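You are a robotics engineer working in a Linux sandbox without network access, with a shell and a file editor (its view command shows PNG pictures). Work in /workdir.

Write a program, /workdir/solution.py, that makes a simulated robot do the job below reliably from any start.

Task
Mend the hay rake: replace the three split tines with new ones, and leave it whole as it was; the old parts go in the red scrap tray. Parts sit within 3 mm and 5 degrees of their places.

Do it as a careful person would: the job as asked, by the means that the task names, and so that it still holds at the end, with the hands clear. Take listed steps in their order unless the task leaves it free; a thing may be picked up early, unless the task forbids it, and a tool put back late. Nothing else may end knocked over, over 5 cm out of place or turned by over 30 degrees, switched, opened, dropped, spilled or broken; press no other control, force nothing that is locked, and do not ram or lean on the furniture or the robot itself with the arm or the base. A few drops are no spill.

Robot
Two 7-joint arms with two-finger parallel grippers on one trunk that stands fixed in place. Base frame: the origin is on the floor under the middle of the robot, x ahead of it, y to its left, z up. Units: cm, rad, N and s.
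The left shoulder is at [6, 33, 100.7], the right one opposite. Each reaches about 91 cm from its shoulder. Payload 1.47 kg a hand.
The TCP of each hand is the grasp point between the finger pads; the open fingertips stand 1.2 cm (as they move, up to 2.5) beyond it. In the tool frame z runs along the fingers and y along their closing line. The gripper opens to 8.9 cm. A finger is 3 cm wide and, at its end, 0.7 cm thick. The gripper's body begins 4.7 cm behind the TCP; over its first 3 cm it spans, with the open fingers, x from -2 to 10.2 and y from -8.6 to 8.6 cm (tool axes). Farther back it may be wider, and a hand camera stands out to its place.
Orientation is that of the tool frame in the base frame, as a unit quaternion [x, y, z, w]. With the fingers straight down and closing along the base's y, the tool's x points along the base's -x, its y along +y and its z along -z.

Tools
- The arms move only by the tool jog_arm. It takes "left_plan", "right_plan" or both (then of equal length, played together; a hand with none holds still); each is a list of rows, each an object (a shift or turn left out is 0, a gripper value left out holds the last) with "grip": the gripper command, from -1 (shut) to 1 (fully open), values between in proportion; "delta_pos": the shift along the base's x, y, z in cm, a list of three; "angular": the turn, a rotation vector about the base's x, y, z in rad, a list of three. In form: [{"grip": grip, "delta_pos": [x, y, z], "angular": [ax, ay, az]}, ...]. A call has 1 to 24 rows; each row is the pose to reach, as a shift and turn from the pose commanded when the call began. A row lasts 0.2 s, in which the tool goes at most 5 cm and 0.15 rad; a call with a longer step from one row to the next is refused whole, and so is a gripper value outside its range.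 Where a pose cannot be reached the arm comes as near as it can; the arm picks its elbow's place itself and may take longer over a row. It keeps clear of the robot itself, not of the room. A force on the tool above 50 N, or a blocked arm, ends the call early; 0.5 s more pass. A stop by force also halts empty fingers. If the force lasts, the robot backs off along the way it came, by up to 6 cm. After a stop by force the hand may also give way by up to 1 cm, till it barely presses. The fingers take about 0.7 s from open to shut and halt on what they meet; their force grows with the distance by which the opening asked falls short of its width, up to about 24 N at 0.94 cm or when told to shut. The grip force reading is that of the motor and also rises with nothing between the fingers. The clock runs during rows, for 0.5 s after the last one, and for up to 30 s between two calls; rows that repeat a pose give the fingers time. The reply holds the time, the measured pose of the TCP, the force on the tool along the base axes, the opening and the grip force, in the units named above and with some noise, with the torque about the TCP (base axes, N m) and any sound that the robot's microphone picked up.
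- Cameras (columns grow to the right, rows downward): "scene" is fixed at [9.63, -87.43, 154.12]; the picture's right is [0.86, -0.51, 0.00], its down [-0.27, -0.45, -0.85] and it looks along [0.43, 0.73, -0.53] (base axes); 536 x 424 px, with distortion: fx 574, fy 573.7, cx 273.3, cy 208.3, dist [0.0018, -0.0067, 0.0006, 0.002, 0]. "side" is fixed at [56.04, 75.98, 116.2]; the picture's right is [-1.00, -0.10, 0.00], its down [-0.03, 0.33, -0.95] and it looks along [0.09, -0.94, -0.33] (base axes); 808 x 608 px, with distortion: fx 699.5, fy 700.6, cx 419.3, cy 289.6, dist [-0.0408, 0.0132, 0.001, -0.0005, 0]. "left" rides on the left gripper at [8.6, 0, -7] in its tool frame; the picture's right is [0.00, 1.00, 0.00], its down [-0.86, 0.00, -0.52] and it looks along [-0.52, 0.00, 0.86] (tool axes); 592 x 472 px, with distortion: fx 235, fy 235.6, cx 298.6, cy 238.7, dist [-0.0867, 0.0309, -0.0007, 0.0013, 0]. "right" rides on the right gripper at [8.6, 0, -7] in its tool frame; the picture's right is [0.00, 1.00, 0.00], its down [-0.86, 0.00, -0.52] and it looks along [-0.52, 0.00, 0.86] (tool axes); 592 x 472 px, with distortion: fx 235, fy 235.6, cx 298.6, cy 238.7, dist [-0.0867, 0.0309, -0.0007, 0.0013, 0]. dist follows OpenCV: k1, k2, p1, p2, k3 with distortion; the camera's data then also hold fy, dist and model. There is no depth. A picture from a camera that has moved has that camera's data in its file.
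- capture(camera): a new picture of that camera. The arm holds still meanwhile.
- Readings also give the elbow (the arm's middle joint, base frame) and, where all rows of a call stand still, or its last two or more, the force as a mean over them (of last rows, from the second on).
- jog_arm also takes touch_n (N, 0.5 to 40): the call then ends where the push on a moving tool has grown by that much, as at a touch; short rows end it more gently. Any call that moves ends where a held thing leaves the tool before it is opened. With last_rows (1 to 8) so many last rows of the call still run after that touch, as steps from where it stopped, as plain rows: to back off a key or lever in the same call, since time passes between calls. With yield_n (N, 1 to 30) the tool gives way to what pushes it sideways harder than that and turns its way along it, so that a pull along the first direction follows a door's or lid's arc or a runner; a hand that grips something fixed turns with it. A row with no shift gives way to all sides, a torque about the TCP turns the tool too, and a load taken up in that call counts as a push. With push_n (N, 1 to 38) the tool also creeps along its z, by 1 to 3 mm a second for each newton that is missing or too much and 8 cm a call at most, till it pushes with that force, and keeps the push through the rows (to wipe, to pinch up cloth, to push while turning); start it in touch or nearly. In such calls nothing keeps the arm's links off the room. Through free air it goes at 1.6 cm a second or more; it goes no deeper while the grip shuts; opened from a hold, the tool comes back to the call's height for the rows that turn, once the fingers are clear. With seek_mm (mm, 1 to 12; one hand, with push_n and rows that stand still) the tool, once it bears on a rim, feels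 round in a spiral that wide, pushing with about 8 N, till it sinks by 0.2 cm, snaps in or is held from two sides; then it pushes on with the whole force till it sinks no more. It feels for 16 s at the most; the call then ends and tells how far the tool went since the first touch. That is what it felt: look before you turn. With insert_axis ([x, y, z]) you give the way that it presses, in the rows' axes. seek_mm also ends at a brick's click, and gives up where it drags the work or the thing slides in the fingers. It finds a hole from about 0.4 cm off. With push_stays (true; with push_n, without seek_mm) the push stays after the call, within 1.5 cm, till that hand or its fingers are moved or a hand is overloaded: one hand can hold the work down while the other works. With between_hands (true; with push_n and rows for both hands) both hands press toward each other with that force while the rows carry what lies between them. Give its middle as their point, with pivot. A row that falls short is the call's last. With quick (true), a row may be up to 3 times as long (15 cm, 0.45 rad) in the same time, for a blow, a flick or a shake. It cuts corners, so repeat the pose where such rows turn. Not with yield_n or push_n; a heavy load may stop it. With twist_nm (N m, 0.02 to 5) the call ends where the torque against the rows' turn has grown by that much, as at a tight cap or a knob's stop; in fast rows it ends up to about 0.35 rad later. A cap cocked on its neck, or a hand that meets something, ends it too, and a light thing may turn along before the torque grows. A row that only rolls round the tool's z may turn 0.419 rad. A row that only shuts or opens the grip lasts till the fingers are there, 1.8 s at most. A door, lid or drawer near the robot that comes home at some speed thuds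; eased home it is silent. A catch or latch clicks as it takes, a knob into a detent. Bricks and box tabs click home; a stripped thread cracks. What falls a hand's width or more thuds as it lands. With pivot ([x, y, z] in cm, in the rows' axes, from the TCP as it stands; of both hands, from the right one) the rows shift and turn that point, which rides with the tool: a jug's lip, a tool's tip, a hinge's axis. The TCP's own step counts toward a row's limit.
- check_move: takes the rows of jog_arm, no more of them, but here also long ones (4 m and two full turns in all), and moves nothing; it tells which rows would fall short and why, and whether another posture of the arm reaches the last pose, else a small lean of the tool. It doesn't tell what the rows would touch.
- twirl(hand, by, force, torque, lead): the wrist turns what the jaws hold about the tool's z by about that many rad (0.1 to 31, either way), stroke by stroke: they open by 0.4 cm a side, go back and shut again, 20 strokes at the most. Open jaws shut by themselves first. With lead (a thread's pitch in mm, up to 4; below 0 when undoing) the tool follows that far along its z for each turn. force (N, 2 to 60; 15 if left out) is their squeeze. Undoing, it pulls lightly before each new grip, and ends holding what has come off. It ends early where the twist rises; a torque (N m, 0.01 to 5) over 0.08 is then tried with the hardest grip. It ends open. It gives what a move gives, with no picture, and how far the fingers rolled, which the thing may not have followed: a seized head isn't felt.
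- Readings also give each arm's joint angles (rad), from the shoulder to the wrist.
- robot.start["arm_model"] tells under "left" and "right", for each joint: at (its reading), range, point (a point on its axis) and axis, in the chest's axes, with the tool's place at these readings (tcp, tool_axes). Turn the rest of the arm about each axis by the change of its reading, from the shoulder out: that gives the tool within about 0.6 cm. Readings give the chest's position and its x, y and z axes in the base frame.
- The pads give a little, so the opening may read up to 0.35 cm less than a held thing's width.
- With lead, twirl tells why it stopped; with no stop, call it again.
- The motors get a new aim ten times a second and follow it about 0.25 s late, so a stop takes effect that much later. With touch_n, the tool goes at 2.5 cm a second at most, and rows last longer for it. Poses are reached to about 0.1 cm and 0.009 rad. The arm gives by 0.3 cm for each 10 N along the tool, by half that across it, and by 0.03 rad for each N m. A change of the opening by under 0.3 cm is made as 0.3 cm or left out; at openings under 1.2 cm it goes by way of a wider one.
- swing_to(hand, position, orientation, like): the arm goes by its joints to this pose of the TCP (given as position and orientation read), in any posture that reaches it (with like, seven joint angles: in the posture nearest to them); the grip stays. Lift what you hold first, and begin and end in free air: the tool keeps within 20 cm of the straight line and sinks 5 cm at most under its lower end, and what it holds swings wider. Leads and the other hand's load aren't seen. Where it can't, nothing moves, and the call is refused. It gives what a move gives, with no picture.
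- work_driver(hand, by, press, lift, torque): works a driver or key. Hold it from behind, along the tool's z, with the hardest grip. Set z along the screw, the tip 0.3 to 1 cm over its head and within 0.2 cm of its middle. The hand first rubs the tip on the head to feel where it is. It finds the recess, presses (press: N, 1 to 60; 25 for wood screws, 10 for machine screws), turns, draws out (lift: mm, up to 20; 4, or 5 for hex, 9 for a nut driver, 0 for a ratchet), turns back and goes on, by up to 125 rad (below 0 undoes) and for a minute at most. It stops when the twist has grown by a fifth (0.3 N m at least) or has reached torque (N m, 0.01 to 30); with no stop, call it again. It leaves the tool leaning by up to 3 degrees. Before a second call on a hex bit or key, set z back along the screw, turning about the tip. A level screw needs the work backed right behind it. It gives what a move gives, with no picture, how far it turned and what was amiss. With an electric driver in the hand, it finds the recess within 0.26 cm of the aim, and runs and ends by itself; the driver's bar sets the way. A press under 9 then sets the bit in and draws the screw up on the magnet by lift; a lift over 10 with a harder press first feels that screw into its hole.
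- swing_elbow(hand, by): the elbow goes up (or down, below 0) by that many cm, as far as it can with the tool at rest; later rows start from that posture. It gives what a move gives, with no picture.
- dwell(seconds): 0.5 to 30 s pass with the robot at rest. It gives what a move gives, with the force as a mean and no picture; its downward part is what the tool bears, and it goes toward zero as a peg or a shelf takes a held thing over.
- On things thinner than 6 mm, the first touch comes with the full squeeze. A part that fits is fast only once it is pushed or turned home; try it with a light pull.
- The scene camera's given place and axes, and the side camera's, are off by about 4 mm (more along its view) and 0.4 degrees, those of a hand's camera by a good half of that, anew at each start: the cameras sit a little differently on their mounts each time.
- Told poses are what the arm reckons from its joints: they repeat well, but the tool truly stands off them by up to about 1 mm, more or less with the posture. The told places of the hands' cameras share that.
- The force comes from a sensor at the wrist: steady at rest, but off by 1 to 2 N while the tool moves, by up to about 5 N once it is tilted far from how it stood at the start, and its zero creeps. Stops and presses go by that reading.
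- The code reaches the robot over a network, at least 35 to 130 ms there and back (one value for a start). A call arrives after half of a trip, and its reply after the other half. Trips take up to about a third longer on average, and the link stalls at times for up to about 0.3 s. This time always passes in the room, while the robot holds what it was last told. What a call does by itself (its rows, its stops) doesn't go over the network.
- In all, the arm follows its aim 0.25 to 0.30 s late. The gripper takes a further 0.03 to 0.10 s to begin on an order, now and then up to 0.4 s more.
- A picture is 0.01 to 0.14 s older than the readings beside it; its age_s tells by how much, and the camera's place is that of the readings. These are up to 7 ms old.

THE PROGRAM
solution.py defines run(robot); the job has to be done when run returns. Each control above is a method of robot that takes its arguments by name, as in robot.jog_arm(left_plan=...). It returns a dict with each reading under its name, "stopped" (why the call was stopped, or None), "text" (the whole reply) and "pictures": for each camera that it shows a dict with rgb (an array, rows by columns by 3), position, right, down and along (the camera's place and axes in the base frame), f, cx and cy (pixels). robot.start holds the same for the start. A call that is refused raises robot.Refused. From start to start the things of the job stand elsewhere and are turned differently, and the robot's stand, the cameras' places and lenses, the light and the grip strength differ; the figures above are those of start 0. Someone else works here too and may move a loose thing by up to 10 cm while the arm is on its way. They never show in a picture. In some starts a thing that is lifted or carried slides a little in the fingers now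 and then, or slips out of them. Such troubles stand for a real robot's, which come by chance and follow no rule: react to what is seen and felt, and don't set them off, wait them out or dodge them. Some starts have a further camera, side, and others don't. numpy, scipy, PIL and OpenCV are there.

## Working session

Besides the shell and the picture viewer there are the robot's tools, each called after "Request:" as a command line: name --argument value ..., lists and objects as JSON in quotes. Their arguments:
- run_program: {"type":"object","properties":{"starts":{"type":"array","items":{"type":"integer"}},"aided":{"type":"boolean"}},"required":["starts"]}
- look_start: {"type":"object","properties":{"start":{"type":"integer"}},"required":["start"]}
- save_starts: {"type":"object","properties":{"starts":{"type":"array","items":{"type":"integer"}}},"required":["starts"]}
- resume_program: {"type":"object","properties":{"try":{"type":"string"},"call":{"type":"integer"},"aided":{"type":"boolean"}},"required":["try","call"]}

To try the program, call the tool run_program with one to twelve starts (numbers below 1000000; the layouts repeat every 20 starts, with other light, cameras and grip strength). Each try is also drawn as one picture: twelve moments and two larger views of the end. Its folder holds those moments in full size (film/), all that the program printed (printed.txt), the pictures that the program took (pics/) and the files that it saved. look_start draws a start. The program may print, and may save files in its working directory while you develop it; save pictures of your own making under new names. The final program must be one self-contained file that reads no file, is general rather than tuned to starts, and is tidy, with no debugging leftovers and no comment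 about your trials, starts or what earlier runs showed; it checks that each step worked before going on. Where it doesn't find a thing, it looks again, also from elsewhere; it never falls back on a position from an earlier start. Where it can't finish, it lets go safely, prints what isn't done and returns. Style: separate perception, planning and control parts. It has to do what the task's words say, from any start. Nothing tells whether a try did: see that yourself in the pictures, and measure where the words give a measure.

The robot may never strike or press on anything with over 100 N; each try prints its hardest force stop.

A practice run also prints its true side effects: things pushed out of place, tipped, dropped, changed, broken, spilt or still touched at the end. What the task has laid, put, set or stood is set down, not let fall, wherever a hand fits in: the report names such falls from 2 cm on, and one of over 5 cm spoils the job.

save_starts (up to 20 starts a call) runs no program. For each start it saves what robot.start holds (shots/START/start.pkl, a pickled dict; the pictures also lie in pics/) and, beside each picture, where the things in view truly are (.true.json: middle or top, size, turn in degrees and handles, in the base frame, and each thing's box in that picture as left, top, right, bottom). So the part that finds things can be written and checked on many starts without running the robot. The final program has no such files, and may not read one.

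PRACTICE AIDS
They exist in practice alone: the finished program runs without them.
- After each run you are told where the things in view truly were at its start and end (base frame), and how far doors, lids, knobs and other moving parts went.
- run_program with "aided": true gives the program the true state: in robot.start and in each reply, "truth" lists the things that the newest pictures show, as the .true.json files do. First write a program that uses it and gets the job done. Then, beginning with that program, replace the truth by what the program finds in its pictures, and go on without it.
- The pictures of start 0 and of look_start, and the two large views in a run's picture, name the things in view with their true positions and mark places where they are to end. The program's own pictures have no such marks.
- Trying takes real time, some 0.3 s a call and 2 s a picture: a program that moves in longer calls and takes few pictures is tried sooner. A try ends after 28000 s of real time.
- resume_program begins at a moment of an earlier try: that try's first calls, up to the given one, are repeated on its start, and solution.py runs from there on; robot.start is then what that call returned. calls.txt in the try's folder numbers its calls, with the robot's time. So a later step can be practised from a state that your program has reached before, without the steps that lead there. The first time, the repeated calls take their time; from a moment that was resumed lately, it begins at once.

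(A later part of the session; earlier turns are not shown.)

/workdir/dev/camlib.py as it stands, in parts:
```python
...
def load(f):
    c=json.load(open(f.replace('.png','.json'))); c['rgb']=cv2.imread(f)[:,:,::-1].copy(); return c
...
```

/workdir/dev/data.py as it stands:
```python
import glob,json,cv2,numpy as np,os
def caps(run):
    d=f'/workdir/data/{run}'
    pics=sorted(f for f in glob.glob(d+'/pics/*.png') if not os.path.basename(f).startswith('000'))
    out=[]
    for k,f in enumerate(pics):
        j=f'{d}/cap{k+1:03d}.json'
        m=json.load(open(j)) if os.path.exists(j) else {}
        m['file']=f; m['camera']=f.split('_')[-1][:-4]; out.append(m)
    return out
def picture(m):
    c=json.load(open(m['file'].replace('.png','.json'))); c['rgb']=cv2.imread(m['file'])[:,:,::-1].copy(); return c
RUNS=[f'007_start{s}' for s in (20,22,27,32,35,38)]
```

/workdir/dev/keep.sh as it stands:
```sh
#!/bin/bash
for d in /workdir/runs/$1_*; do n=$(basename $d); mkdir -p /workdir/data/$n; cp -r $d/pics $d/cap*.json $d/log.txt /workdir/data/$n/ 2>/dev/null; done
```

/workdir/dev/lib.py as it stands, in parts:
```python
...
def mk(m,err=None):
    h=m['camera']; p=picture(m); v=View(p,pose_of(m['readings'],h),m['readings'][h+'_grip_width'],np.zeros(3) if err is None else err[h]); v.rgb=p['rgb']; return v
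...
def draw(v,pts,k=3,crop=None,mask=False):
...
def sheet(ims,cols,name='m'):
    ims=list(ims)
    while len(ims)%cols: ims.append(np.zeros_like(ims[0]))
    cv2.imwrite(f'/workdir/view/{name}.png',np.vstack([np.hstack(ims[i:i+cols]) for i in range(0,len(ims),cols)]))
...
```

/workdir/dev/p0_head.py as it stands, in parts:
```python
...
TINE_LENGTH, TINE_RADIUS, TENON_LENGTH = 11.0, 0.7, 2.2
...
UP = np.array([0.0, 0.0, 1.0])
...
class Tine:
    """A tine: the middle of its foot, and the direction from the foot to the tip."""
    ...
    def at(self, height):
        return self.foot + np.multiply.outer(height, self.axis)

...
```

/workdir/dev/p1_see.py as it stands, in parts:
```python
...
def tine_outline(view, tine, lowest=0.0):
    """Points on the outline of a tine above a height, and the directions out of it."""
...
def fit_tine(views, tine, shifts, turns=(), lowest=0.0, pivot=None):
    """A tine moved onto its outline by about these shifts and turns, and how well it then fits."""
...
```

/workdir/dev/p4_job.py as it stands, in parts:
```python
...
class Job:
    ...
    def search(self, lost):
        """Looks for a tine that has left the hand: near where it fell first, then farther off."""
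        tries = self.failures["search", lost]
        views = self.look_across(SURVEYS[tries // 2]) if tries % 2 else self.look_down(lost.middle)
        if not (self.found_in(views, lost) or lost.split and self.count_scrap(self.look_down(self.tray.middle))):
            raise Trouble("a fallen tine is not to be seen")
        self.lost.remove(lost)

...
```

Request:
run_program --starts '[0,39,42,43,45,46,47,49,50,51,53,57]' --aided true

```text
start 0: the program ran to its end; ended at 449 s after 280 calls; force stops 0; side effects: none; picture: runs/009_start0/film.png
truly, at the start (base frame, cm): ash tine middle [62.9, 19.7, 82.5], turned -94.0 degrees; ash tine middle [79.2, 21.6, 80.3], turned -78.0 degrees; ash tine middle [62.1, 8.5, 82.5], turned -94.0 degrees; ash tine middle [61.7, 3.0, 82.5], turned -94.0 degrees; ash tine middle [61.3, -2.6, 82.5], turned -94.0 degrees; ash tine middle [80.2, 16.7, 80.3], turned -78.0 degrees; ash tine middle [81.2, 11.8, 80.3], turned -78.0 degrees; ash tine middle [60.0, -19.4, 82.5], turned -94.0 degrees; ash tine middle [59.6, -25.0, 82.5], turned -94.0 degrees; split tine middle [62.5, 14.1, 82.5], turned -94.0 degrees; split tine middle [60.8, -8.2, 82.5], turned -94.0 degrees; split tine middle [60.4, -13.8, 82.5], turned -94.0 degrees; red scrap tray top [74.4, -15.6, 74.4], turned 98.0 degrees
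truly, at the end (base frame, cm): ash tine middle [62.9, 19.7, 82.5], turned -94.0 degrees; ash tine middle [60.4, -13.8, 82.5], turned -102.0 degrees; ash tine middle [62.1, 8.5, 82.5], turned -94.0 degrees; ash tine middle [61.7, 3.0, 82.5], turned -94.0 degrees; ash tine middle [61.3, -2.6, 82.5], turned -94.0 degrees; ash tine middle [60.8, -8.2, 82.5], turned -103.0 degrees; ash tine middle [62.5, 14.1, 82.5], turned -102.0 degrees; ash tine middle [60.0, -19.4, 82.5], turned -94.0 degrees; ash tine middle [59.6, -25.0, 82.5], turned -94.0 degrees; split tine middle [75.4, -17.8, 75.1], turned 179.0 degrees; split tine middle [77.2, -15.2, 75.1], turned 177.0 degrees; split tine middle [72.7, -15.8, 75.1], turned 169.0 degrees; red scrap tray top [74.4, -15.6, 74.4], turned 98.0 degrees
discard: the hand met something before it was down
discard: the hand met something before it was down
The rake is mended.

start 39: the program ran to its end; ended at 418 s after 291 calls; force stops 0; side effects: none; picture: runs/009_start39/film.png
truly, at the start (base frame, cm): ash tine middle [62.9, 21.0, 82.5], turned -94.0 degrees; ash tine middle [74.8, 35.0, 80.3], turned -112.0 degrees; ash tine middle [62.2, 9.8, 82.5], turned -94.0 degrees; ash tine middle [61.8, 4.3, 82.5], turned -94.0 degrees; ash tine middle [61.4, -1.3, 82.5], turned -94.0 degrees; ash tine middle [72.9, 30.4, 80.3], turned -112.0 degrees; ash tine middle [71.0, 25.8, 80.3], turned -112.0 degrees; ash tine middle [60.4, -18.1, 82.5], turned -94.0 degrees; ash tine middle [60.0, -23.7, 82.5], turned -94.0 degrees; split tine middle [62.5, 15.4, 82.5], turned -94.0 degrees; split tine middle [61.1, -6.9, 82.5], turned -94.0 degrees; split tine middle [60.7, -12.5, 82.5], turned -94.0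 degrees; red scrap tray top [75.0, -6.9, 74.4], turned 93.0 degrees; tine block middle [72.9, 30.4, 75.5], turned -112.0 degrees; red scrap tray middle [75.0, -6.9, 75.5], turned 93.0 degrees
truly, at the end (base frame, cm): ash tine middle [62.9, 21.0, 82.5], turned -94.0 degrees; ash tine middle [60.7, -12.5, 82.5], turned -164.0 degrees; ash tine middle [62.2, 9.8, 82.5], turned -94.0 degrees; ash tine middle [61.8, 4.3, 82.5], turned -94.0 degrees; ash tine middle [61.4, -1.3, 82.5], turned -94.0 degrees; ash tine middle [61.1, -6.9, 82.5], turned -165.0 degrees; ash tine middle [62.5, 15.4, 82.5], turned -143.0 degrees; ash tine middle [60.4, -18.1, 82.5], turned -94.0 degrees; ash tine middle [60.0, -23.7, 82.5], turned -94.0 degrees; split tine middle [74.4, -6.5, 75.1], turned 172.0 degrees; split tine middle [79.4, -6.6, 75.1], turned -6.0 degrees; split tine middle [72.2, -6.8, 75.1], turned 174.0 degrees; red scrap tray top [75.0, -6.9, 74.4], turned 93.0 degrees
The rake is mended.

start 42: the program ran to its end; ended at 349 s after 230 calls; force stops 0; side effects: none; picture: runs/009_start42/film.png
truly, at the start (base frame, cm): ash tine middle [48.0, 31.7, 82.5], turned -85.0 degrees; ash tine middle [61.9, 46.4, 80.3], turned -77.0 degrees; ash tine middle [49.0, 20.5, 82.5], turned -85.0 degrees; ash tine middle [49.5, 15.0, 82.5], turned -85.0 degrees; ash tine middle [50.0, 9.4, 82.5], turned -85.0 degrees; ash tine middle [63.1, 41.5, 80.3], turned -77.0 degrees; ash tine middle [64.2, 36.7, 80.3], turned -77.0 degrees; ash tine middle [51.5, -7.4, 82.5], turned -85.0 degrees; ash tine middle [52.0, -12.9, 82.5], turned -85.0 degrees; split tine middle [48.5, 26.1, 82.5], turned -85.0 degrees; split tine middle [50.5, 3.8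, 82.5], turned -85.0 degrees; split tine middle [51.0, -1.8, 82.5], turned -85.0 degrees; red scrap tray top [64.1, -19.5, 74.4], turned -85.0 degrees; tine block middle [63.1, 41.5, 75.5], turned -77.0 degrees
truly, at the end (base frame, cm): ash tine middle [48.0, 31.7, 82.5], turned -85.0 degrees; ash tine middle [48.5, 26.1, 82.5], turned -91.0 degrees; ash tine middle [49.0, 20.5, 82.5], turned -85.0 degrees; ash tine middle [49.5, 15.0, 82.5], turned -85.0 degrees; ash tine middle [50.0, 9.4, 82.5], turned -85.0 degrees; ash tine middle [50.5, 3.8, 82.5], turned -88.0 degrees; ash tine middle [51.0, -1.8, 82.5], turned -77.0 degrees; ash tine middle [51.5, -7.4, 82.5], turned -85.0 degrees; ash tine middle [52.0, -12.9, 82.5], turned -85.0 degrees; split tine middle [62.9, -19.4, 75.1], turned -175.0 degrees; split tine middle [60.6, -19.7, 75.1], turned -175.0 degrees; split tine middle [66.0, -19.1, 75.1], turned -176.0 degrees; red scrap tray top [64.2, -19.5, 74.4], turned -85.0 degrees; tine block middle [63.1, 41.5, 75.5], turned -76.0 degrees
The rake is mended.

start 43: the program ran to its end; ended at 391 s after 265 calls; force stops 0; side effects: none; picture: runs/009_start43/film.png
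truly, at the start (base frame, cm): ash tine middle [49.0, 37.7, 82.5], turned -89.0 degrees; ash tine middle [67.3, 44.8, 80.3], turned -99.0 degrees; ash tine middle [49.1, 26.5, 82.5], turned -89.0 degrees; ash tine middle [49.2, 20.9, 82.5], turned -89.0 degrees; ash tine middle [49.3, 15.3, 82.5], turned -89.0 degrees; ash tine middle [66.6, 39.8, 80.3], turned -99.0 degrees; ash tine middle [65.8, 34.9, 80.3], turned -99.0 degrees; ash tine middle [49.6, -1.5, 82.5], turned -89.0 degrees; ash tine middle [49.6, -7.1, 82.5], turned -89.0 degrees; split tine middle [49.1, 32.1, 82.5], turned -89.0 degrees; split tine middle [49.4, 9.7, 82.5], turned -89.0 degrees; split tine middle [49.5, 4.1, 82.5], turned -89.0 degrees; red scrap tray top [61.3, -14.5, 74.4], turned -89.0 degrees; red scrap tray middle [61.3, -14.5, 75.5], turned -89.0 degrees; tine block middle [66.6, 39.8, 75.5], turned -99.0 degrees
truly, at the end (base frame, cm): ash tine middle [49.0, 37.7, 82.5], turned -89.0 degrees; ash tine middle [49.5, 4.1, 82.5], turned -138.0 degrees; ash tine middle [49.1, 26.5, 82.5], turned -89.0 degrees; ash tine middle [49.2, 20.9, 82.5], turned -89.0 degrees; ash tine middle [49.3, 15.3, 82.5], turned -89.0 degrees; ash tine middle [49.4, 9.7, 82.5], turned -102.0 degrees; ash tine middle [49.1, 32.1, 82.5], turned -97.0 degrees; ash tine middle [49.6, -1.5, 82.5], turned -89.0 degrees; ash tine middle [49.6, -7.1, 82.5], turned -89.0 degrees; split tine middle [59.8, -14.3, 75.1], turned 178.0 degrees; split tine middle [58.3, -14.4, 75.1], turned -178.0 degrees; split tine middle [63.8, -14.3, 75.1], turned -179.0 degrees; red scrap tray top [61.3, -14.5, 74.4], turned -89.0 degrees; tine block middle [66.6, 39.8, 75.5], turned -99.0 degrees
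insert: the left hand did not get there (stopped in row 17 (left hand): the held thing left the tool; the commanded pose is now the measured one)
The rake is mended.

start 45: the program ran to its end; ended at 330 s after 230 calls; force stops 0; side effects: none; picture: runs/009_start45/film.png
truly, at the start (base frame, cm): ash tine middle [49.9, 33.1, 82.5], turned -92.0 degrees; ash tine middle [56.8, 44.6, 80.3], turned -61.0 degrees; ash tine middle [49.5, 21.9, 82.5], turned -92.0 degrees; ash tine middle [49.3, 16.3, 82.5], turned -92.0 degrees; ash tine middle [49.1, 10.7, 82.5], turned -92.0 degrees; ash tine middle [59.1, 40.2, 80.3], turned -61.0 degrees; ash tine middle [61.5, 35.8, 80.3], turned -61.0 degrees; ash tine middle [48.4, -6.0, 82.5], turned -92.0 degrees; ash tine middle [48.2, -11.6, 82.5], turned -92.0 degrees; split tine middle [49.7, 27.5, 82.5], turned -92.0 degrees; split tine middle [48.9, 5.2, 82.5], turned -92.0 degrees; split tine middle [48.7, -0.4, 82.5], turned -92.0 degrees; red scrap tray top [59.5, -19.6, 74.4], turned -92.0 degrees; tine block middle [59.1, 40.2, 75.5], turned -61.0 degrees; red scrap tray middle [59.5, -19.6, 75.5], turned -92.0 degrees; hay rake leaflet middle [81.3, -2.7, 87.3], turned -101.0 degrees
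truly, at the end (base frame, cm): ash tine middle [49.9, 33.1, 82.5], turned -92.0 degrees; ash tine middle [49.7, 27.5, 82.5], turned -102.0 degrees; ash tine middle [49.5, 21.9, 82.5], turned -92.0 degrees; ash tine middle [49.3, 16.3, 82.5], turned -92.0 degrees; ash tine middle [49.1, 10.7, 82.5], turned -92.0 degrees; ash tine middle [48.9, 5.2, 82.5], turned -94.0 degrees; ash tine middle [48.7, -0.4, 82.5], turned -72.0 degrees; ash tine middle [48.4, -6.0, 82.5], turned -92.0 degrees; ash tine middle [48.2, -11.6, 82.5], turned -92.0 degrees; split tine middle [60.6, -19.5, 75.1], turned 178.0 degrees; split tine middle [57.3, -19.4, 75.1], turned 178.0 degrees; split tine middle [63.8, -19.5, 75.1], turned -2.0 degrees; red scrap tray top [59.5, -19.6, 74.4], turned -92.0 degrees; tine block middle [59.2, 40.2, 75.5], turned -62.0 degrees
The rake is mended.

start 46: the program ran to its end; ended at 432 s after 328 calls; force stops 0; side effects: none; picture: runs/009_start46/film.png
truly, at the start (base frame, cm): ash tine middle [48.2, 28.5, 82.5], turned -87.0 degrees; ash tine middle [56.1, 34.8, 80.3], turned -50.0 degrees; ash tine middle [48.8, 17.3, 82.5], turned -87.0 degrees; ash tine middle [49.1, 11.7, 82.5], turned -87.0 degrees; ash tine middle [49.3, 6.1, 82.5], turned -87.0 degrees; ash tine middle [59.4, 31.0, 80.3], turned -50.0 degrees; ash tine middle [62.6, 27.1, 80.3], turned -50.0 degrees; ash tine middle [50.2, -10.7, 82.5], turned -87.0 degrees; ash tine middle [50.5, -16.3, 82.5], turned -87.0 degrees; split tine middle [48.5, 22.9, 82.5], turned -87.0 degrees; split tine middle [49.6, 0.5, 82.5], turned -87.0 degrees; split tine middle [49.9, -5.1, 82.5], turned -87.0 degrees; red scrap tray top [62.3, -23.3, 74.4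], turned -87.0 degrees; red scrap tray middle [62.3, -23.3, 75.5], turned -87.0 degrees; tine block middle [59.4, 31.0, 75.5], turned -50.0 degrees
truly, at the end (base frame, cm): ash tine middle [48.2, 28.5, 82.5], turned -87.0 degrees; ash tine middle [48.5, 22.9, 82.5], turned -97.0 degrees; ash tine middle [48.8, 17.3, 82.5], turned -87.0 degrees; ash tine middle [49.1, 11.7, 82.5], turned -87.0 degrees; ash tine middle [49.3, 6.1, 82.5], turned -87.0 degrees; ash tine middle [49.6, 0.5, 82.5], turned -131.0 degrees; ash tine middle [49.9, -5.1, 82.5], turned -36.0 degrees; ash tine middle [50.2, -10.7, 82.5], turned -87.0 degrees; ash tine middle [50.5, -16.3, 82.5], turned -87.0 degrees; split tine middle [61.6, -22.9, 75.1], turned -177.0 degrees; split tine middle [58.8, -23.1, 75.1], turned -178.0 degrees; split tine middle [64.5, -22.8, 75.1], turned -177.0 degrees; red scrap tray top [62.3, -23.3, 74.4], turned -87.0 degrees; tine block middle [59.4, 31.0, 75.5], turned -50.0 degrees
insert: the new tine does not go into the hole
The rake is mended.

start 47: the program ran to its end; ended at 336 s after 231 calls; force stops 0; side effects: none; picture: runs/009_start47/film.png
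truly, at the start (base frame, cm): ash tine middle [53.1, 22.1, 82.5], turned -96.0 degrees; ash tine middle [62.1, 29.7, 80.3], turned -88.0 degrees; ash tine middle [51.9, 10.9, 82.5], turned -96.0 degrees; ash tine middle [51.2, 5.4, 82.5], turned -96.0 degrees; ash tine middle [50.6, -0.2, 82.5], turned -96.0 degrees; ash tine middle [62.2, 24.7, 80.3], turned -88.0 degrees; ash tine middle [62.4, 19.8, 80.3], turned -88.0 degrees; ash tine middle [48.7, -16.9, 82.5], turned -96.0 degrees; ash tine middle [48.1, -22.4, 82.5], turned -96.0 degrees; split tine middle [52.5, 16.5, 82.5], turned -96.0 degrees; split tine middle [50.0, -5.7, 82.5], turned -96.0 degrees; split tine middle [49.4, -11.3, 82.5], turned -96.0 degrees; red scrap tray top [58.7, -31.3, 74.4], turned -96.0 degrees; tine block middle [62.2, 24.7, 75.5], turned -88.0 degrees
truly, at the end (base frame, cm): ash tine middle [53.1, 22.1, 82.5], turned -96.0 degrees; ash tine middle [49.4, -11.3, 82.5], turned -121.0 degrees; ash tine middle [51.9, 10.9, 82.5], turned -96.0 degrees; ash tine middle [51.2, 5.4, 82.5], turned -96.0 degrees; ash tine middle [50.6, -0.2, 82.5], turned -96.0 degrees; ash tine middle [52.5, 16.5, 82.5], turned -100.0 degrees; ash tine middle [50.0, -5.7, 82.5], turned -107.0 degrees; ash tine middle [48.7, -16.9, 82.5], turned -96.0 degrees; ash tine middle [48.1, -22.4, 82.5], turned -96.0 degrees; split tine middle [58.1, -30.8, 75.1], turned 173.0 degrees; split tine middle [61.7, -31.3, 75.1], turned 173.0 degrees; split tine middle [53.8, -30.4, 75.1], turned -6.0 degrees; red scrap tray top [58.7, -31.3, 74.4], turned -96.0 degrees; red scrap tray middle [58.7, -31.3, 75.5], turned -96.0 degrees; tine block middle [62.2, 24.7, 75.5], turned -88.0 degrees
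The rake is mended.

start 49: the program ran to its end; ended at 358 s after 253 calls; force stops 0; side effects: none; picture: runs/009_start49/film.png
truly, at the start (base frame, cm): ash tine middle [46.0, 29.0, 82.5], turned -86.0 degrees; ash tine middle [60.0, 44.5, 80.3], turned -113.0 degrees; ash tine middle [46.8, 17.8, 82.5], turned -86.0 degrees; ash tine middle [47.3, 12.2, 82.5], turned -86.0 degrees; ash tine middle [47.7, 6.6, 82.5], turned -86.0 degrees; ash tine middle [58.0, 39.9, 80.3], turned -113.0 degrees; ash tine middle [56.0, 35.4, 80.3], turned -113.0 degrees; ash tine middle [49.0, -10.1, 82.5], turned -86.0 degrees; ash tine middle [49.4, -15.7, 82.5], turned -86.0 degrees; split tine middle [46.4, 23.4, 82.5], turned -86.0 degrees; split tine middle [48.1, 1.1, 82.5], turned -86.0 degrees; split tine middle [48.6, -4.5, 82.5], turned -86.0 degrees; red scrap tray top [61.5, -22.4, 74.4], turned -86.0 degrees; red scrap tray middle [61.5, -22.4, 75.5], turned -86.0 degrees; tine block middle [58.0, 39.9, 75.5], turned -113.0 degrees
truly, at the end (base frame, cm): ash tine middle [46.0, 29.0, 82.5], turned -86.0 degrees; ash tine middle [48.1, 1.1, 82.5], turned -123.0 degrees; ash tine middle [46.8, 17.8, 82.5], turned -86.0 degrees; ash tine middle [47.3, 12.2, 82.5], turned -86.0 degrees; ash tine middle [47.7, 6.6, 82.5], turned -86.0 degrees; ash tine middle [46.4, 23.4, 82.5], turned -117.0 degrees; ash tine middle [48.6, -4.5, 82.5], turned -128.0 degrees; ash tine middle [49.0, -10.1, 82.5], turned -86.0 degrees; ash tine middle [49.4, -15.7, 82.5], turned -86.0 degrees; split tine middle [60.2, -22.1, 75.1], turned -176.0 degrees; split tine middle [56.2, -22.6, 75.1], turned 4.0 degrees; split tine middle [64.1, -21.8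, 75.1], turned -172.0 degrees; red scrap tray top [61.5, -22.4, 74.4], turned -86.0 degrees; tine block middle [58.0, 39.9, 75.5], turned -113.0 degrees
The rake is mended.

start 50: the program ran to its end; ended at 355 s after 235 calls; force stops 0; side effects: none; picture: runs/009_start50/film.png
truly, at the start (base frame, cm): ash tine middle [54.5, 30.2, 82.5], turned -87.0 degrees; ash tine middle [69.4, 28.8, 80.3], turned -68.0 degrees; ash tine middle [55.1, 19.0, 82.5], turned -87.0 degrees; ash tine middle [55.4, 13.4, 82.5], turned -87.0 degrees; ash tine middle [55.7, 7.9, 82.5], turned -87.0 degrees; ash tine middle [71.3, 24.1, 80.3], turned -68.0 degrees; ash tine middle [73.2, 19.5, 80.3], turned -68.0 degrees; ash tine middle [56.7, -8.9, 82.5], turned -87.0 degrees; ash tine middle [57.0, -14.5, 82.5], turned -87.0 degrees; split tine middle [54.8, 24.6, 82.5], turned -87.0 degrees; split tine middle [56.1, 2.3, 82.5], turned -87.0 degrees; split tine middle [56.4, -3.3, 82.5], turned -87.0 degrees; red scrap tray top [68.8, -21.5, 74.4], turned -87.0 degrees; red scrap tray middle [68.8, -21.5, 75.5], turned -87.0 degrees; tine block middle [71.3, 24.1, 75.5], turned -68.0 degrees
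truly, at the end (base frame, cm): ash tine middle [54.5, 30.2, 82.5], turned -87.0 degrees; ash tine middle [54.8, 24.6, 82.5], turned -94.0 degrees; ash tine middle [55.1, 19.0, 82.5], turned -87.0 degrees; ash tine middle [55.4, 13.4, 82.5], turned -87.0 degrees; ash tine middle [55.7, 7.9, 82.5], turned -87.0 degrees; ash tine middle [56.4, -3.3, 82.5], turned -57.0 degrees; ash tine middle [56.1, 2.3, 82.5], turned -87.0 degrees; ash tine middle [56.7, -8.9, 82.5], turned -87.0 degrees; ash tine middle [57.0, -14.5, 82.5], turned -87.0 degrees; split tine middle [69.3, -20.4, 75.1], turned -177.0 degrees; split tine middle [72.7, -21.2, 75.1], turned 2.0 degrees; split tine middle [66.2, -21.6, 75.1], turned -177.0 degrees; red scrap tray top [68.8, -21.5, 74.4], turned -87.0 degrees
The rake is mended.

start 51: the program ran to its end; ended at 303 s after 214 calls; force stops 0; side effects: none; picture: runs/009_start51/film.png
truly, at the start (base frame, cm): ash tine middle [42.4, 25.3, 82.5], turned -85.0 degrees; ash tine middle [51.0, 41.1, 80.3], turned -89.0 degrees; ash tine middle [43.3, 14.1, 82.5], turned -85.0 degrees; ash tine middle [43.8, 8.5, 82.5], turned -85.0 degrees; ash tine middle [44.2, 3.0, 82.5], turned -85.0 degrees; ash tine middle [51.1, 36.1, 80.3], turned -89.0 degrees; ash tine middle [51.2, 31.1, 80.3], turned -89.0 degrees; ash tine middle [45.6, -13.8, 82.5], turned -85.0 degrees; ash tine middle [46.1, -19.4, 82.5], turned -85.0 degrees; split tine middle [42.8, 19.7, 82.5], turned -85.0 degrees; split tine middle [44.7, -2.6, 82.5], turned -85.0 degrees; split tine middle [45.1, -8.2, 82.5], turned -85.0 degrees; red scrap tray top [58.1, -26.0, 74.4], turned -85.0 degrees; red scrap tray middle [58.1, -26.0, 75.5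], turned -85.0 degrees; tine block middle [51.1, 36.1, 75.5], turned -89.0 degrees
truly, at the end (base frame, cm): ash tine middle [42.4, 25.3, 82.5], turned -85.0 degrees; ash tine middle [51.0, 41.1, 80.3], turned -89.0 degrees; ash tine middle [43.3, 14.1, 82.5], turned -85.0 degrees; ash tine middle [43.8, 8.5, 82.5], turned -85.0 degrees; ash tine middle [44.2, 3.0, 82.5], turned -85.0 degrees; ash tine middle [51.1, 36.1, 80.3], turned -89.0 degrees; ash tine middle [51.2, 31.1, 80.3], turned -89.0 degrees; ash tine middle [45.6, -13.8, 82.5], turned -85.0 degrees; ash tine middle [46.1, -19.4, 82.5], turned -85.0 degrees; split tine middle [58.1, -25.9, 75.1], turned -176.0 degrees; split tine middle [61.2, -25.6, 75.1], turned -175.0 degrees; split tine middle [55.7, -26.0, 75.1], turned -175.0 degrees; red scrap tray top [58.2, -26.0, 74.4], turned -85.0 degrees; tine block middle [51.1, 36.1, 75.5], turned -89.0 degrees; red scrap tray middle [58.2, -26.0, 75.5], turned -85.0 degrees
discard: the hand met something before it was down
take_spare: the new tine is not where it was
take_spare: the new tine is not where it was
take_spare: the new tine is not where it was
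take_spare: the new tine is not where it was
take_spare: the new tine is not where it was
take_spare: the new tine is not where it was
take_spare: the new tine is not where it was
take_spare: the new tine is not where it was
take_spare: the new tine is not where it was
take_spare: the new tine is not where it was
take_spare: the new tine is not where it was
take_spare: the new tine is not where it was
Not done: hole 3 holds nothing; hole 4 holds nothing; hole 8 holds nothing

start 53: the program ran to its end; ended at 559 s after 403 calls; force stops 0; side effects: none; picture: runs/009_start53/film.png
truly, at the start (base frame, cm): ash tine middle [51.0, 36.6, 82.5], turned -89.0 degrees; ash tine middle [58.8, 45.1, 80.3], turned -52.0 degrees; ash tine middle [51.2, 25.4, 82.5], turned -89.0 degrees; ash tine middle [51.3, 19.8, 82.5], turned -89.0 degrees; ash tine middle [51.4, 14.2, 82.5], turned -89.0 degrees; ash tine middle [61.9, 41.2, 80.3], turned -52.0 degrees; ash tine middle [65.0, 37.2, 80.3], turned -52.0 degrees; ash tine middle [51.7, -2.5, 82.5], turned -89.0 degrees; ash tine middle [51.8, -8.1, 82.5], turned -89.0 degrees; split tine middle [51.1, 31.0, 82.5], turned -89.0 degrees; split tine middle [51.5, 8.6, 82.5], turned -89.0 degrees; split tine middle [51.6, 3.0, 82.5], turned -89.0 degrees; red scrap tray top [63.5, -15.5, 74.4], turned -89.0 degrees; tine block middle [61.9, 41.2, 75.5], turned -52.0 degrees; red scrap tray middle [63.5, -15.5, 75.5], turned -89.0 degrees
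truly, at the end (base frame, cm): ash tine middle [51.0, 36.6, 82.5], turned -89.0 degrees; ash tine middle [51.1, 31.0, 82.5], turned -97.0 degrees; ash tine middle [51.2, 25.4, 82.5], turned -89.0 degrees; ash tine middle [51.3, 19.8, 82.5], turned -89.0 degrees; ash tine middle [51.4, 14.2, 82.5], turned -89.0 degrees; ash tine middle [51.5, 8.6, 82.5], turned -92.0 degrees; ash tine middle [51.6, 3.0, 82.5], turned -63.0 degrees; ash tine middle [51.7, -2.5, 82.5], turned -89.0 degrees; ash tine middle [51.8, -8.1, 82.5], turned -89.0 degrees; split tine middle [62.6, -15.4, 75.1], turned -180.0 degrees; split tine middle [58.1, -15.5, 75.1], turned 2.0 degrees; split tine middle [65.5, -15.3, 75.1], turned -178.0 degrees; red scrap tray top [63.5, -15.5, 74.4], turned -89.0 degrees; tine block middle [62.0, 41.2, 75.5], turned -52.0 degrees
search: a fallen tine is not to be seen
gather: the fallen tine is not where it seemed
gather: the fingers did not close on the tine
gather: the fallen tine is not where it seemed
search: a fallen tine is not to be seen
gather: the fallen tine is not where it seemed
The rake is mended.

start 57: the program ran to its end; ended at 332 s after 225 calls; force stops 0; side effects: none; picture: runs/009_start57/film.png
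truly, at the start (base frame, cm): ash tine middle [50.8, 31.4, 82.5], turned -87.0 degrees; ash tine middle [56.7, 44.8, 80.3], turned -65.0 degrees; ash tine middle [51.3, 20.2, 82.5], turned -87.0 degrees; ash tine middle [51.6, 14.6, 82.5], turned -87.0 degrees; ash tine middle [51.8, 9.0, 82.5], turned -87.0 degrees; ash tine middle [58.8, 40.3, 80.3], turned -65.0 degrees; ash tine middle [60.9, 35.7, 80.3], turned -65.0 degrees; ash tine middle [52.6, -7.8, 82.5], turned -87.0 degrees; ash tine middle [52.8, -13.4, 82.5], turned -87.0 degrees; split tine middle [51.0, 25.8, 82.5], turned -87.0 degrees; split tine middle [52.1, 3.4, 82.5], turned -87.0 degrees; split tine middle [52.3, -2.2, 82.5], turned -87.0 degrees; red scrap tray top [64.6, -20.5, 74.4], turned -87.0 degrees; tine block middle [58.8, 40.3, 75.5], turned -65.0 degrees; red scrap tray middle [64.6, -20.5, 75.5], turned -87.0 degrees
truly, at the end (base frame, cm): ash tine middle [50.8, 31.4, 82.5], turned -87.0 degrees; ash tine middle [51.0, 25.8, 82.5], turned -97.0 degrees; ash tine middle [51.3, 20.2, 82.5], turned -87.0 degrees; ash tine middle [51.6, 14.6, 82.5], turned -87.0 degrees; ash tine middle [51.8, 9.0, 82.5], turned -87.0 degrees; ash tine middle [52.1, 3.4, 82.5], turned -96.0 degrees; ash tine middle [52.3, -2.2, 82.5], turned -75.0 degrees; ash tine middle [52.6, -7.8, 82.5], turned -87.0 degrees; ash tine middle [52.8, -13.4, 82.5], turned -87.0 degrees; split tine middle [64.8, -20.2, 75.1], turned -179.0 degrees; split tine middle [61.5, -20.6, 75.1], turned -176.0 degrees; split tine middle [67.9, -20.2, 75.1], turned -178.0 degrees; red scrap tray top [64.6, -20.5, 74.4], turned -87.0 degrees; tine block middle [58.8, 40.3, 75.5], turned -65.0 degrees
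The rake is mended.
```

```bash
cd /workdir && dev/keep.sh 009; cat > dev/lg.sh <<'E'
#!/bin/bash
# lg.sh run pattern nlines
grep -m1 -A${3:-40} "$2" /workdir/data/$1/log.txt | sed 's/ q=\[[^]]*\]//; s/; the commanded pose is now the measured one//; s/np.float64//g' | cut -c1-190
E
chmod +x dev/lg.sh; dev/lg.sh 009_start51 "take_spare" 42
```

```text
STEP ('take_spare', 7)
plan get a new tine 0.19
   #116 jog r t=194.4 p=[38.04, -44.05, 107.93] F=[-0.1, -0.4, -0.3] w=8.88 g=0.1  
   #117 jog l t=196.3 p=[37.99, 43.99, 107.98] F=[0.2, -0.1, -0.2] w=3.4 g=0.1  
   #119 jog l t=198.8 p=[50.9, 36.14, 96.43] F=[0.2, -0.1, -0.3] w=3.4 g=0.1  
   #120 cap left 27 
spare? 0.74 0.86 [51.17 31.05 74.8 ]
spare? 0.72 0.79 [51.01 36.11 74.8 ]
spare? 0.71 0.77 [50.89 41.1  74.8 ]
spare? 0.46 0.51 [42.72 28.81 74.8 ]
spare? 0.43 0.26 [44.08 27.6  74.8 ]
   #121 jog l t=202.3 p=[50.98, 36.13, 90.36] F=[0.0, 0.0, 0.1] w=3.4 g=0.0  
   #122 cap left 28 
spare? 0.74 0.93 [51.14 31.04 74.8 ]
spare? 0.72 0.72 [50.99 36.08 74.8 ]
spare? 0.58 0.87 [50.89 40.99 74.8 ]
spare? 0.46 0.14 [44.2 28.3 74.8]
spare? 0.43 0.07 [42.44 29.08 74.8 ]
TROUBLE the new tine is not where it was
   #123 jog l t=203.9 p=[50.98, 36.13, 90.4] F=[0.3, 0.1, 0.1] w=3.4 g=0.1  
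   #124 jog l t=205.8 p=[51.01, 36.19, 98.97] F=[-0.2, 0.0, -0.2] w=3.4 g=0.1  
STEP ('take_spare', 7)
plan get a new tine 0.19
   #125 jog l t=207.2 p=[50.98, 36.16, 98.95] F=[0.1, 0.1, -0.3] w=3.4 g=0.0  
   #127 jog l t=208.8 p=[50.92, 40.97, 96.45] F=[0.4, -0.3, 0.1] w=3.4 g=0.0  
   #128 cap left 29 
spare? 0.74 0.81 [51.11 30.96 74.8 ]
spare? 0.74 0.79 [51.07 36.09 74.8 ]
spare? 0.72 0.7 [50.9  41.07 74.8 ]
TROUBLE the new tine is not where it was
   #129 jog l t=210.4 p=[50.91, 40.96, 96.43] F=[0.1, -0.1, 0.0] w=3.4 g=0.0  
   #130 jog l t=211.5 p=[50.91, 40.98, 99.02] F=[0.0, 0.0, -0.2] w=3.4 g=0.0  
STEP ('take_spare', 7)
plan get a new tine 0.19
   #131 jog l t=212.9 p=[50.9, 40.98, 98.99] F=[-0.1, -0.3, -0.2] w=3.4 g=0.0  
   #133 jog l t=214.5 p=[51.09, 36.06, 96.44] F=[0.0, -0.1, -0.1] w=3.4 g=0.2  
   #134 cap left 30 
spare? 0.74 0.79 [51.15 31.11 74.8 ]
spare? 0.72 0.77 [50.99 36.12 74.8 ]
spare? 0.71 0.74 [50.88 41.13 74.8 ]
spare? 0.48 0.53 [42.56 28.73 74.8 ]
spare? 0.48 0.35 [44.12 27.7  74.8 ]
TROUBLE the new tine is not where it was
```

```bash
cd /workdir && grep -v '#[0-9]* \(jog\|swi\)\|^seat\|^plan\|^spare' data/009_start53/log.txt | sed 's/np.float64//g'| cut -c1-150 | sed -n '8,110p'
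```

```text
tray 0.72 [-0.55 -0.16  0.01]
leaflet 0.43 Oblong(middle=array([74.85, -0.04,  0.  ]), angle=(1.4536237753640082))
leaflet 0.27 Oblong(middle=array([86.2 , 14.57,  0.  ]), angle=(1.5860706777423041))
leaflet 0.17 Oblong(middle=array([ 57.58, -28.11,   0.  ]), angle=(1.4578241709078568))
leaflet 0.29 Oblong(middle=array([ 45.76, -34.54,   0.  ]), angle=(1.5641309309769447))
leaflet 0.87 Oblong(middle=array([76.29, 14.39,  0.  ]), angle=(1.4743792242135172))
STEP ('pull', 2)
   #29 cap right 7 
   #31 cap right 8 
   #41 cap right 9 INHAND [-0.13  0.01  1.5 ] tilt 1
hole 0.9 0.48 [-0.25 -0.02  2.2 ]
STEP ('discard',)
   #44 cap right 10 INHAND [-0.11  0.02  1.51] tilt 91
held 0.75 (array([ 0.15, -0.03,  0.05]), (0.6286507094387657))
tray 0.74 [-0.32  0.36  0.01]
   #49 cap right 11 INHAND [-0.07  0.03  1.46] tilt 90
tray 0.88 [ 0.26 -0.11  0.  ]
   #54 cap right 12 
scrap 0 37
STEP ('pull', 3)
   #58 cap right 13 
   #60 cap right 14 
   #69 cap right 15 INHAND [-0.1  -0.03  1.53] tilt 1
hole 0.9 0.52 [-0.26 -0.05  2.2 ]
STEP ('discard',)
   #72 cap right 16 INHAND [-0.05 -0.02  1.52] tilt 91
held 0.82 (array([ 0.12, -0.02,  0.07]), (0.3144269372092239))
tray 0.76 [0.13 0.06 0.01]
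   #77 cap right 17 INHAND [-0.08  0.04  1.47] tilt 91
tray 0.69 [-0.05 -0.05 -0.  ]
   #82 cap right 18 
scrap 37 80
STEP ('pull', 7)
   #86 cap right 19 
   #88 cap right 20 
   #97 cap right 21 INHAND [-0.12  0.03  1.52] tilt 1
hole 0.9 0.48 [-0.16 -0.07  2.2 ]
STEP ('discard',)
   #100 cap right 22 INHAND [-0.06  0.03  1.65] tilt 91
held 0.81 (array([ 0.22, -0.02,  0.13]), (0.5594606064803886))
tray 0.61 [-0.08  0.13 -0.01]
   #105 cap right 23 INHAND [-0.05  0.01  1.56] tilt 90
tray 0.77 [ 0.02 -0.13  0.  ]
   #110 cap right 24 
scrap 80 95
STEP ('search', Tine(foot=array([62.5 , -9.81, 76.18]), axis=array([ 0.01, -1.  , -0.  ]), split=True))
   #114 cap right 25 
   #117 cap right 26 
   #120 cap right 27 
tray 0.59 [ 0.14 -0.2   0.01]
loose? 0.85 0.98 [ 65.5  -15.37  74.88] [ 0.03 -1.    0.  ] 0.25
loose? 0.83 0.97 [ 62.55 -15.46  74.82] [ 0.02 -1.   -0.01] 0.6
loose? 0.8 0.74 [ 58.01 -15.46  75.08] [-0.03  1.    0.05] 0.32
loose? 0.75 0.94 [ 65.33 -15.32  75.27] [ 0.06 -1.   -0.07] 0.13
loose? 0.71 0.64 [79.92  5.49 78.55] [-0.51 -0.49  0.7 ] 0.03
   #124 cap right 28 
   #127 cap right 29 
   #130 cap right 30 
scrap 80 91
TROUBLE a fallen tine is not to be seen
STEP ('search', Tine(foot=array([62.5 , -9.81, 76.18]), axis=array([ 0.01, -1.  , -0.  ]), split=True))
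   #136 cap right 31 
   #139 cap right 32 
   #145 cap left 33 
   #148 cap left 34 
tray 0.71 [-0.05  0.09 -0.03]
loose? 0.77 0.68 [ 65.5  -15.43  74.72] [ 0.02 -1.   -0.01] 0.61
loose? 0.75 0.74 [ 62.18 -12.53  77.6 ] [ 0.7   0.38 -0.6 ] 1.37
loose? 0.73 0.81 [ 53.19 -14.02  78.39] [-0.56  0.39  0.73] 0.69
loose? 0.72 0.71 [ 63.03 -15.96  76.86] [ 0.44 -0.83 -0.33] 1.42
loose? 0.7 0.76 [ 52.7  -15.71  79.06] [-0.45  0.66  0.6 ] 1.08
STEP ('gather',)
grip right ((-0.7853981633974483), (0.0), 4.8, 3.0)
   #154 cap right 35 
   #157 cap right 36 
close 0.31 [ 0.29 -0.02  0.13] 1.0 0.42
TROUBLE the fallen tine is not where it seemed
STEP ('search', Tine(foot=array([ 56.29, -16.18,  74.4 ]), axis=array([-0.56,  0.39,  0.73]), split=True))
   #163 cap right 37 
   #166 cap right 38 
   #169 cap right 39 
tray 0.5 [-0.32 -0.    0.01]
loose? 0.84 0.93 [ 65.55 -15.48  74.84] [ 0.09 -0.99 -0.08] 0.81
loose? 0.79 0.69 [ 64.87 -14.46  75.82] [ 0.25  0.88 -0.39] 0.1
loose? 0.78 0.85 [ 62.33 -15.14  75.29] [-0.01  1.    0.  ] 0.47
loose? 0.72 0.66 [ 63.86 -14.08  76.95] [-0.41 -0.71  0.58] 0.67
loose? 0.7 0.71 [ 31.62 -11.33  75.79] [ 0.   -0.96 -0.28] 0.01
STEP ('gather',)
grip right ((1.5707963267948966), (-0.19198621771937624), 5.8, 3.0)
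   #173 cap right 40 
   #176 cap right 41 
close 0.52 [-0.32 -0.25 -0.11] 1.0 0.53
gather height [ 0.01  0.04 -0.04]
TROUBLE the fingers did not close on the tine
STEP ('search', Tine(foot=array([31.61, -6.05, 77.36]), axis=array([ 0.  , -0.96, -0.28]), split=True))
   #187 cap right 42 
   #190 cap right 43 
   #193 cap right 44 
tray 0.55 [ 0.27  0.01 -0.01]
loose? 0.76 0.67 [ 60.98 -14.27  78.01] [-0.8  -0.11  0.59] 0.71
loose? 0.71 0.71 [ 61.02 -16.27  77.99] [-0.75  0.35  0.56] 0.3
loose? 0.7 0.92 [ 54.99 -17.25  75.71] [-0.25  0.95  0.2 ] 0.39
loose? 0.69 0.78 [ 53.44 -18.19  77.07] [ 0.03  1.   -0.04] 0.21
```

```bash
cd /workdir/dev && cat > t9.py <<'E'
from lib import *
C=caps('009_start51'); ims=[]
for k in (27,28):
    v=mk(C[k-1]); t=Tine(np.array([51.05,36.1,74.8]),UP); t,s=fit_tine([v],t,0.5*np.eye(3)[:2],lowest=TENON_LENGTH)
    ims.append(draw(v,[tine_outline(v,t,2.2)[0]],k=3,crop=(t.at(7),600,640)))
C=caps('009_start53')
for k in (24,39):
    v=mk(C[k-1]); ims.append(cv2.resize(v.rgb[:,:,::-1],(600,640)))
sheet(ims,2)
E
python t9.py
```

```text
(no output)
```

View /workdir/view/m.png

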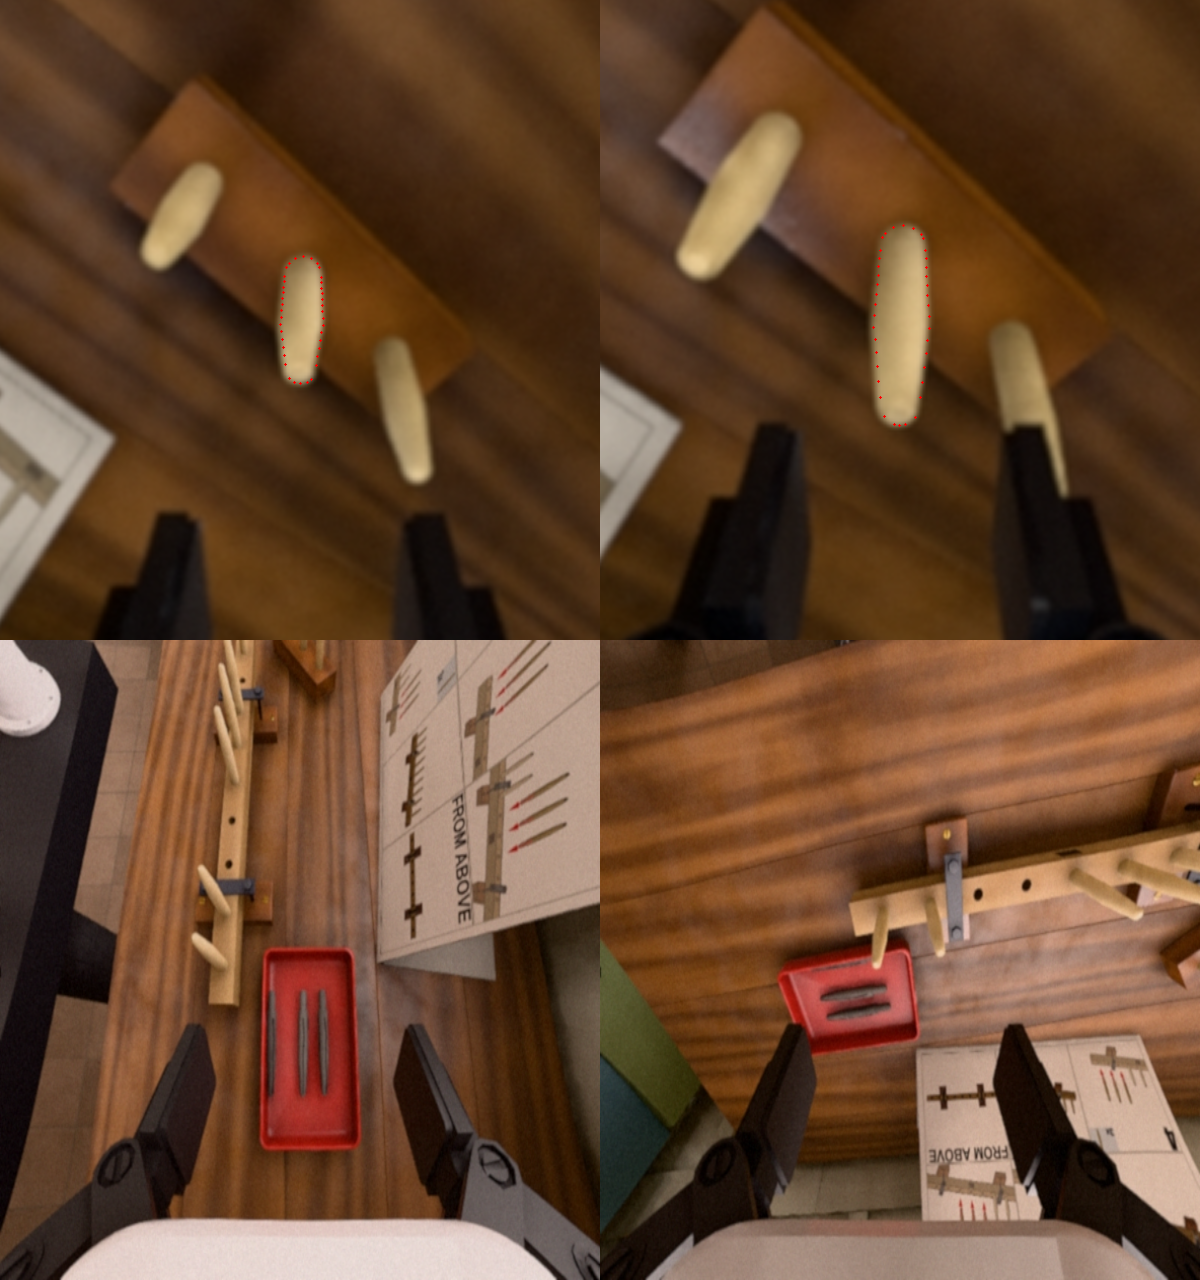

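```bash
cd /workdir && python -c "
import json
m=json.load(open('data/009_start43/cap040.json'))
for t in m['truth'][:3]+m['truth'][-4:]: print(t)
"; dev/lg.sh 009_start46 "STEP ('insert', 3" 200 | grep -v '#[0-9]* \(jog\|swi\)\|^seat\|^plan\|^spare' | head -70
```

```text
{'name': 'ash tine', 'centre': [49.0, 37.7, 82.5], 'size': [1.4, 1.4, 11.0], 'yaw': -89.0, 'tilt': 0, 'foot_top_z': [77.0, 88.0]}
{'name': 'ash tine', 'centre': [58.8, 9.9, 74.7], 'size': [1.4, 1.4, 11.0], 'yaw': -179.0, 'tilt': 90, 'foot_top_z': [73.8, 75.6]}
{'name': 'ash tine', 'centre': [49.1, 26.5, 82.5], 'size': [1.4, 1.4, 11.0], 'yaw': -89.0, 'tilt': 0, 'foot_top_z': [77.0, 88.0]}
{'name': 'red scrap tray', 'top': [61.3, -14.5, 74.4], 'size': [18.4, 11.4], 'yaw': -89.0}
{'name': 'red scrap tray', 'centre': [61.3, -14.5, 75.5], 'size': [20.0, 13.0, 3.0], 'yaw': -89.0, 'tilt': 0, 'foot_top_z': [74.0, 77.0]}
{'name': 'hay rake leaflet', 'centre': [82.0, 3.1, 87.3], 'size': [42.0, 19.3, 26.5], 'yaw': -85.0, 'tilt': 0, 'foot_top_z': [74.0, 100.5]}
{'name': 'tine block', 'centre': [66.6, 39.8, 75.5], 'size': [15.0, 5.0, 3.0], 'yaw': -99.0, 'tilt': 0, 'foot_top_z': [74.0, 77.0]}
STEP ('insert', 3)
   #159 cap left 34 INHAND [ 0.02 -0.02  5.25] tilt 1
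held 0.85 (array([0.4 , 0.04, 0.  ]), (2.5296257786643213))
   #161 cap left 35 INHAND [ 0.06 -0.04  5.19] tilt 3
hole 0.95 0.92 [ 0.04 -0.01  2.2 ]
proud 3.21
proud 3.21
proud 3.19
proud 3.2
proud 3.14
proud 3.19
proud 3.23
proud 3.16
proud 3.22
TROUBLE the new tine does not go into the hole
STEP ('insert', 3)
   #229 cap left 36 INHAND [0.05 0.16 5.15] tilt 4
held 0.53 (array([-0.07,  0.17,  0.29]), (-0.6464282652844261))
   #231 cap left 37 INHAND [-0.01  0.15  5.15] tilt 4
hole 0.95 0.92 [ 0.03 -0.01  2.2 ]
proud 2.94
proud 2.93
proud 2.91
proud 2.92
proud 0.98
STEP ('press', 3)
   #262 cap left 38 
standing 0.93 [-0.03  0.02  0.29] [0.01 0.   1.  ]
pressed 14.9 -0.07 ['heard: snap']
STEP ('take_spare', 2)
   #279 cap left 39 
   #281 cap left 40 
   #288 cap left 41 INHAND [0.06 0.01 2.03] tilt 0
held 0.85 (array([0.07, 0.04, 0.09]), (0.5663922646575632))
STEP ('insert', 2)
   #291 cap left 42 INHAND [0.11 0.1  2.09] tilt 0
held 0.83 (array([ 0.  , -0.03,  0.18]), (-0.07744554768004205))
   #293 cap left 43 INHAND [0.07 0.06 1.97] tilt 1
hole 0.95 0.92 [ 0.05 -0.04  2.2 ]
proud -0.15
STEP ('press', 2)
   #301 cap left 44 
standing 0.91 [-0.02  0.01  0.29] [0.01 0.   1.  ]
pressed 10.4 -0.05 ['heard: snap']
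STEP ('check',)
   #314 cap left 45 
   #317 cap left 46 
```

```bash
cd /workdir && for d in data/009_*; do echo $d $(grep INHAND $d/log.txt | sed 's/.*cap \(.\)[a-z]* \([0-9]*\) INHAND/\1\2/' | python -c "
import sys,re,numpy as np
prev=None
for l in sys.stdin:
    n=int(l.split()[0][1:]); v=np.array(re.search(r'\[(.*)\]',l).group(1).split(),float)
    if prev is not None and n==prev[0]+1 and np.linalg.norm(v-prev[1])>0.25: print(l.strip(),'from',prev[1],';')
    prev=(n,v)
"); done
```

```text
data/009_start0
data/009_start39
data/009_start42
data/009_start43
data/009_start45
data/009_start46 l34 [ 0.02 -0.02 5.25] tilt 1 from [-0.02 0.01 4.71] ;
data/009_start47 r16 [-0.15 -0.03 1.66] tilt 91 from [-0.07 0.21 1.52] ;
data/009_start49 r10 [ 0.01 -0.05 1.6 ] tilt 91 from [0.01 0.09 1.36] ; r16 [0.06 0.01 1.64] tilt 91 from [0.04 0.14 1.42] ;
data/009_start50
data/009_start51
data/009_start53
data/009_start57
```

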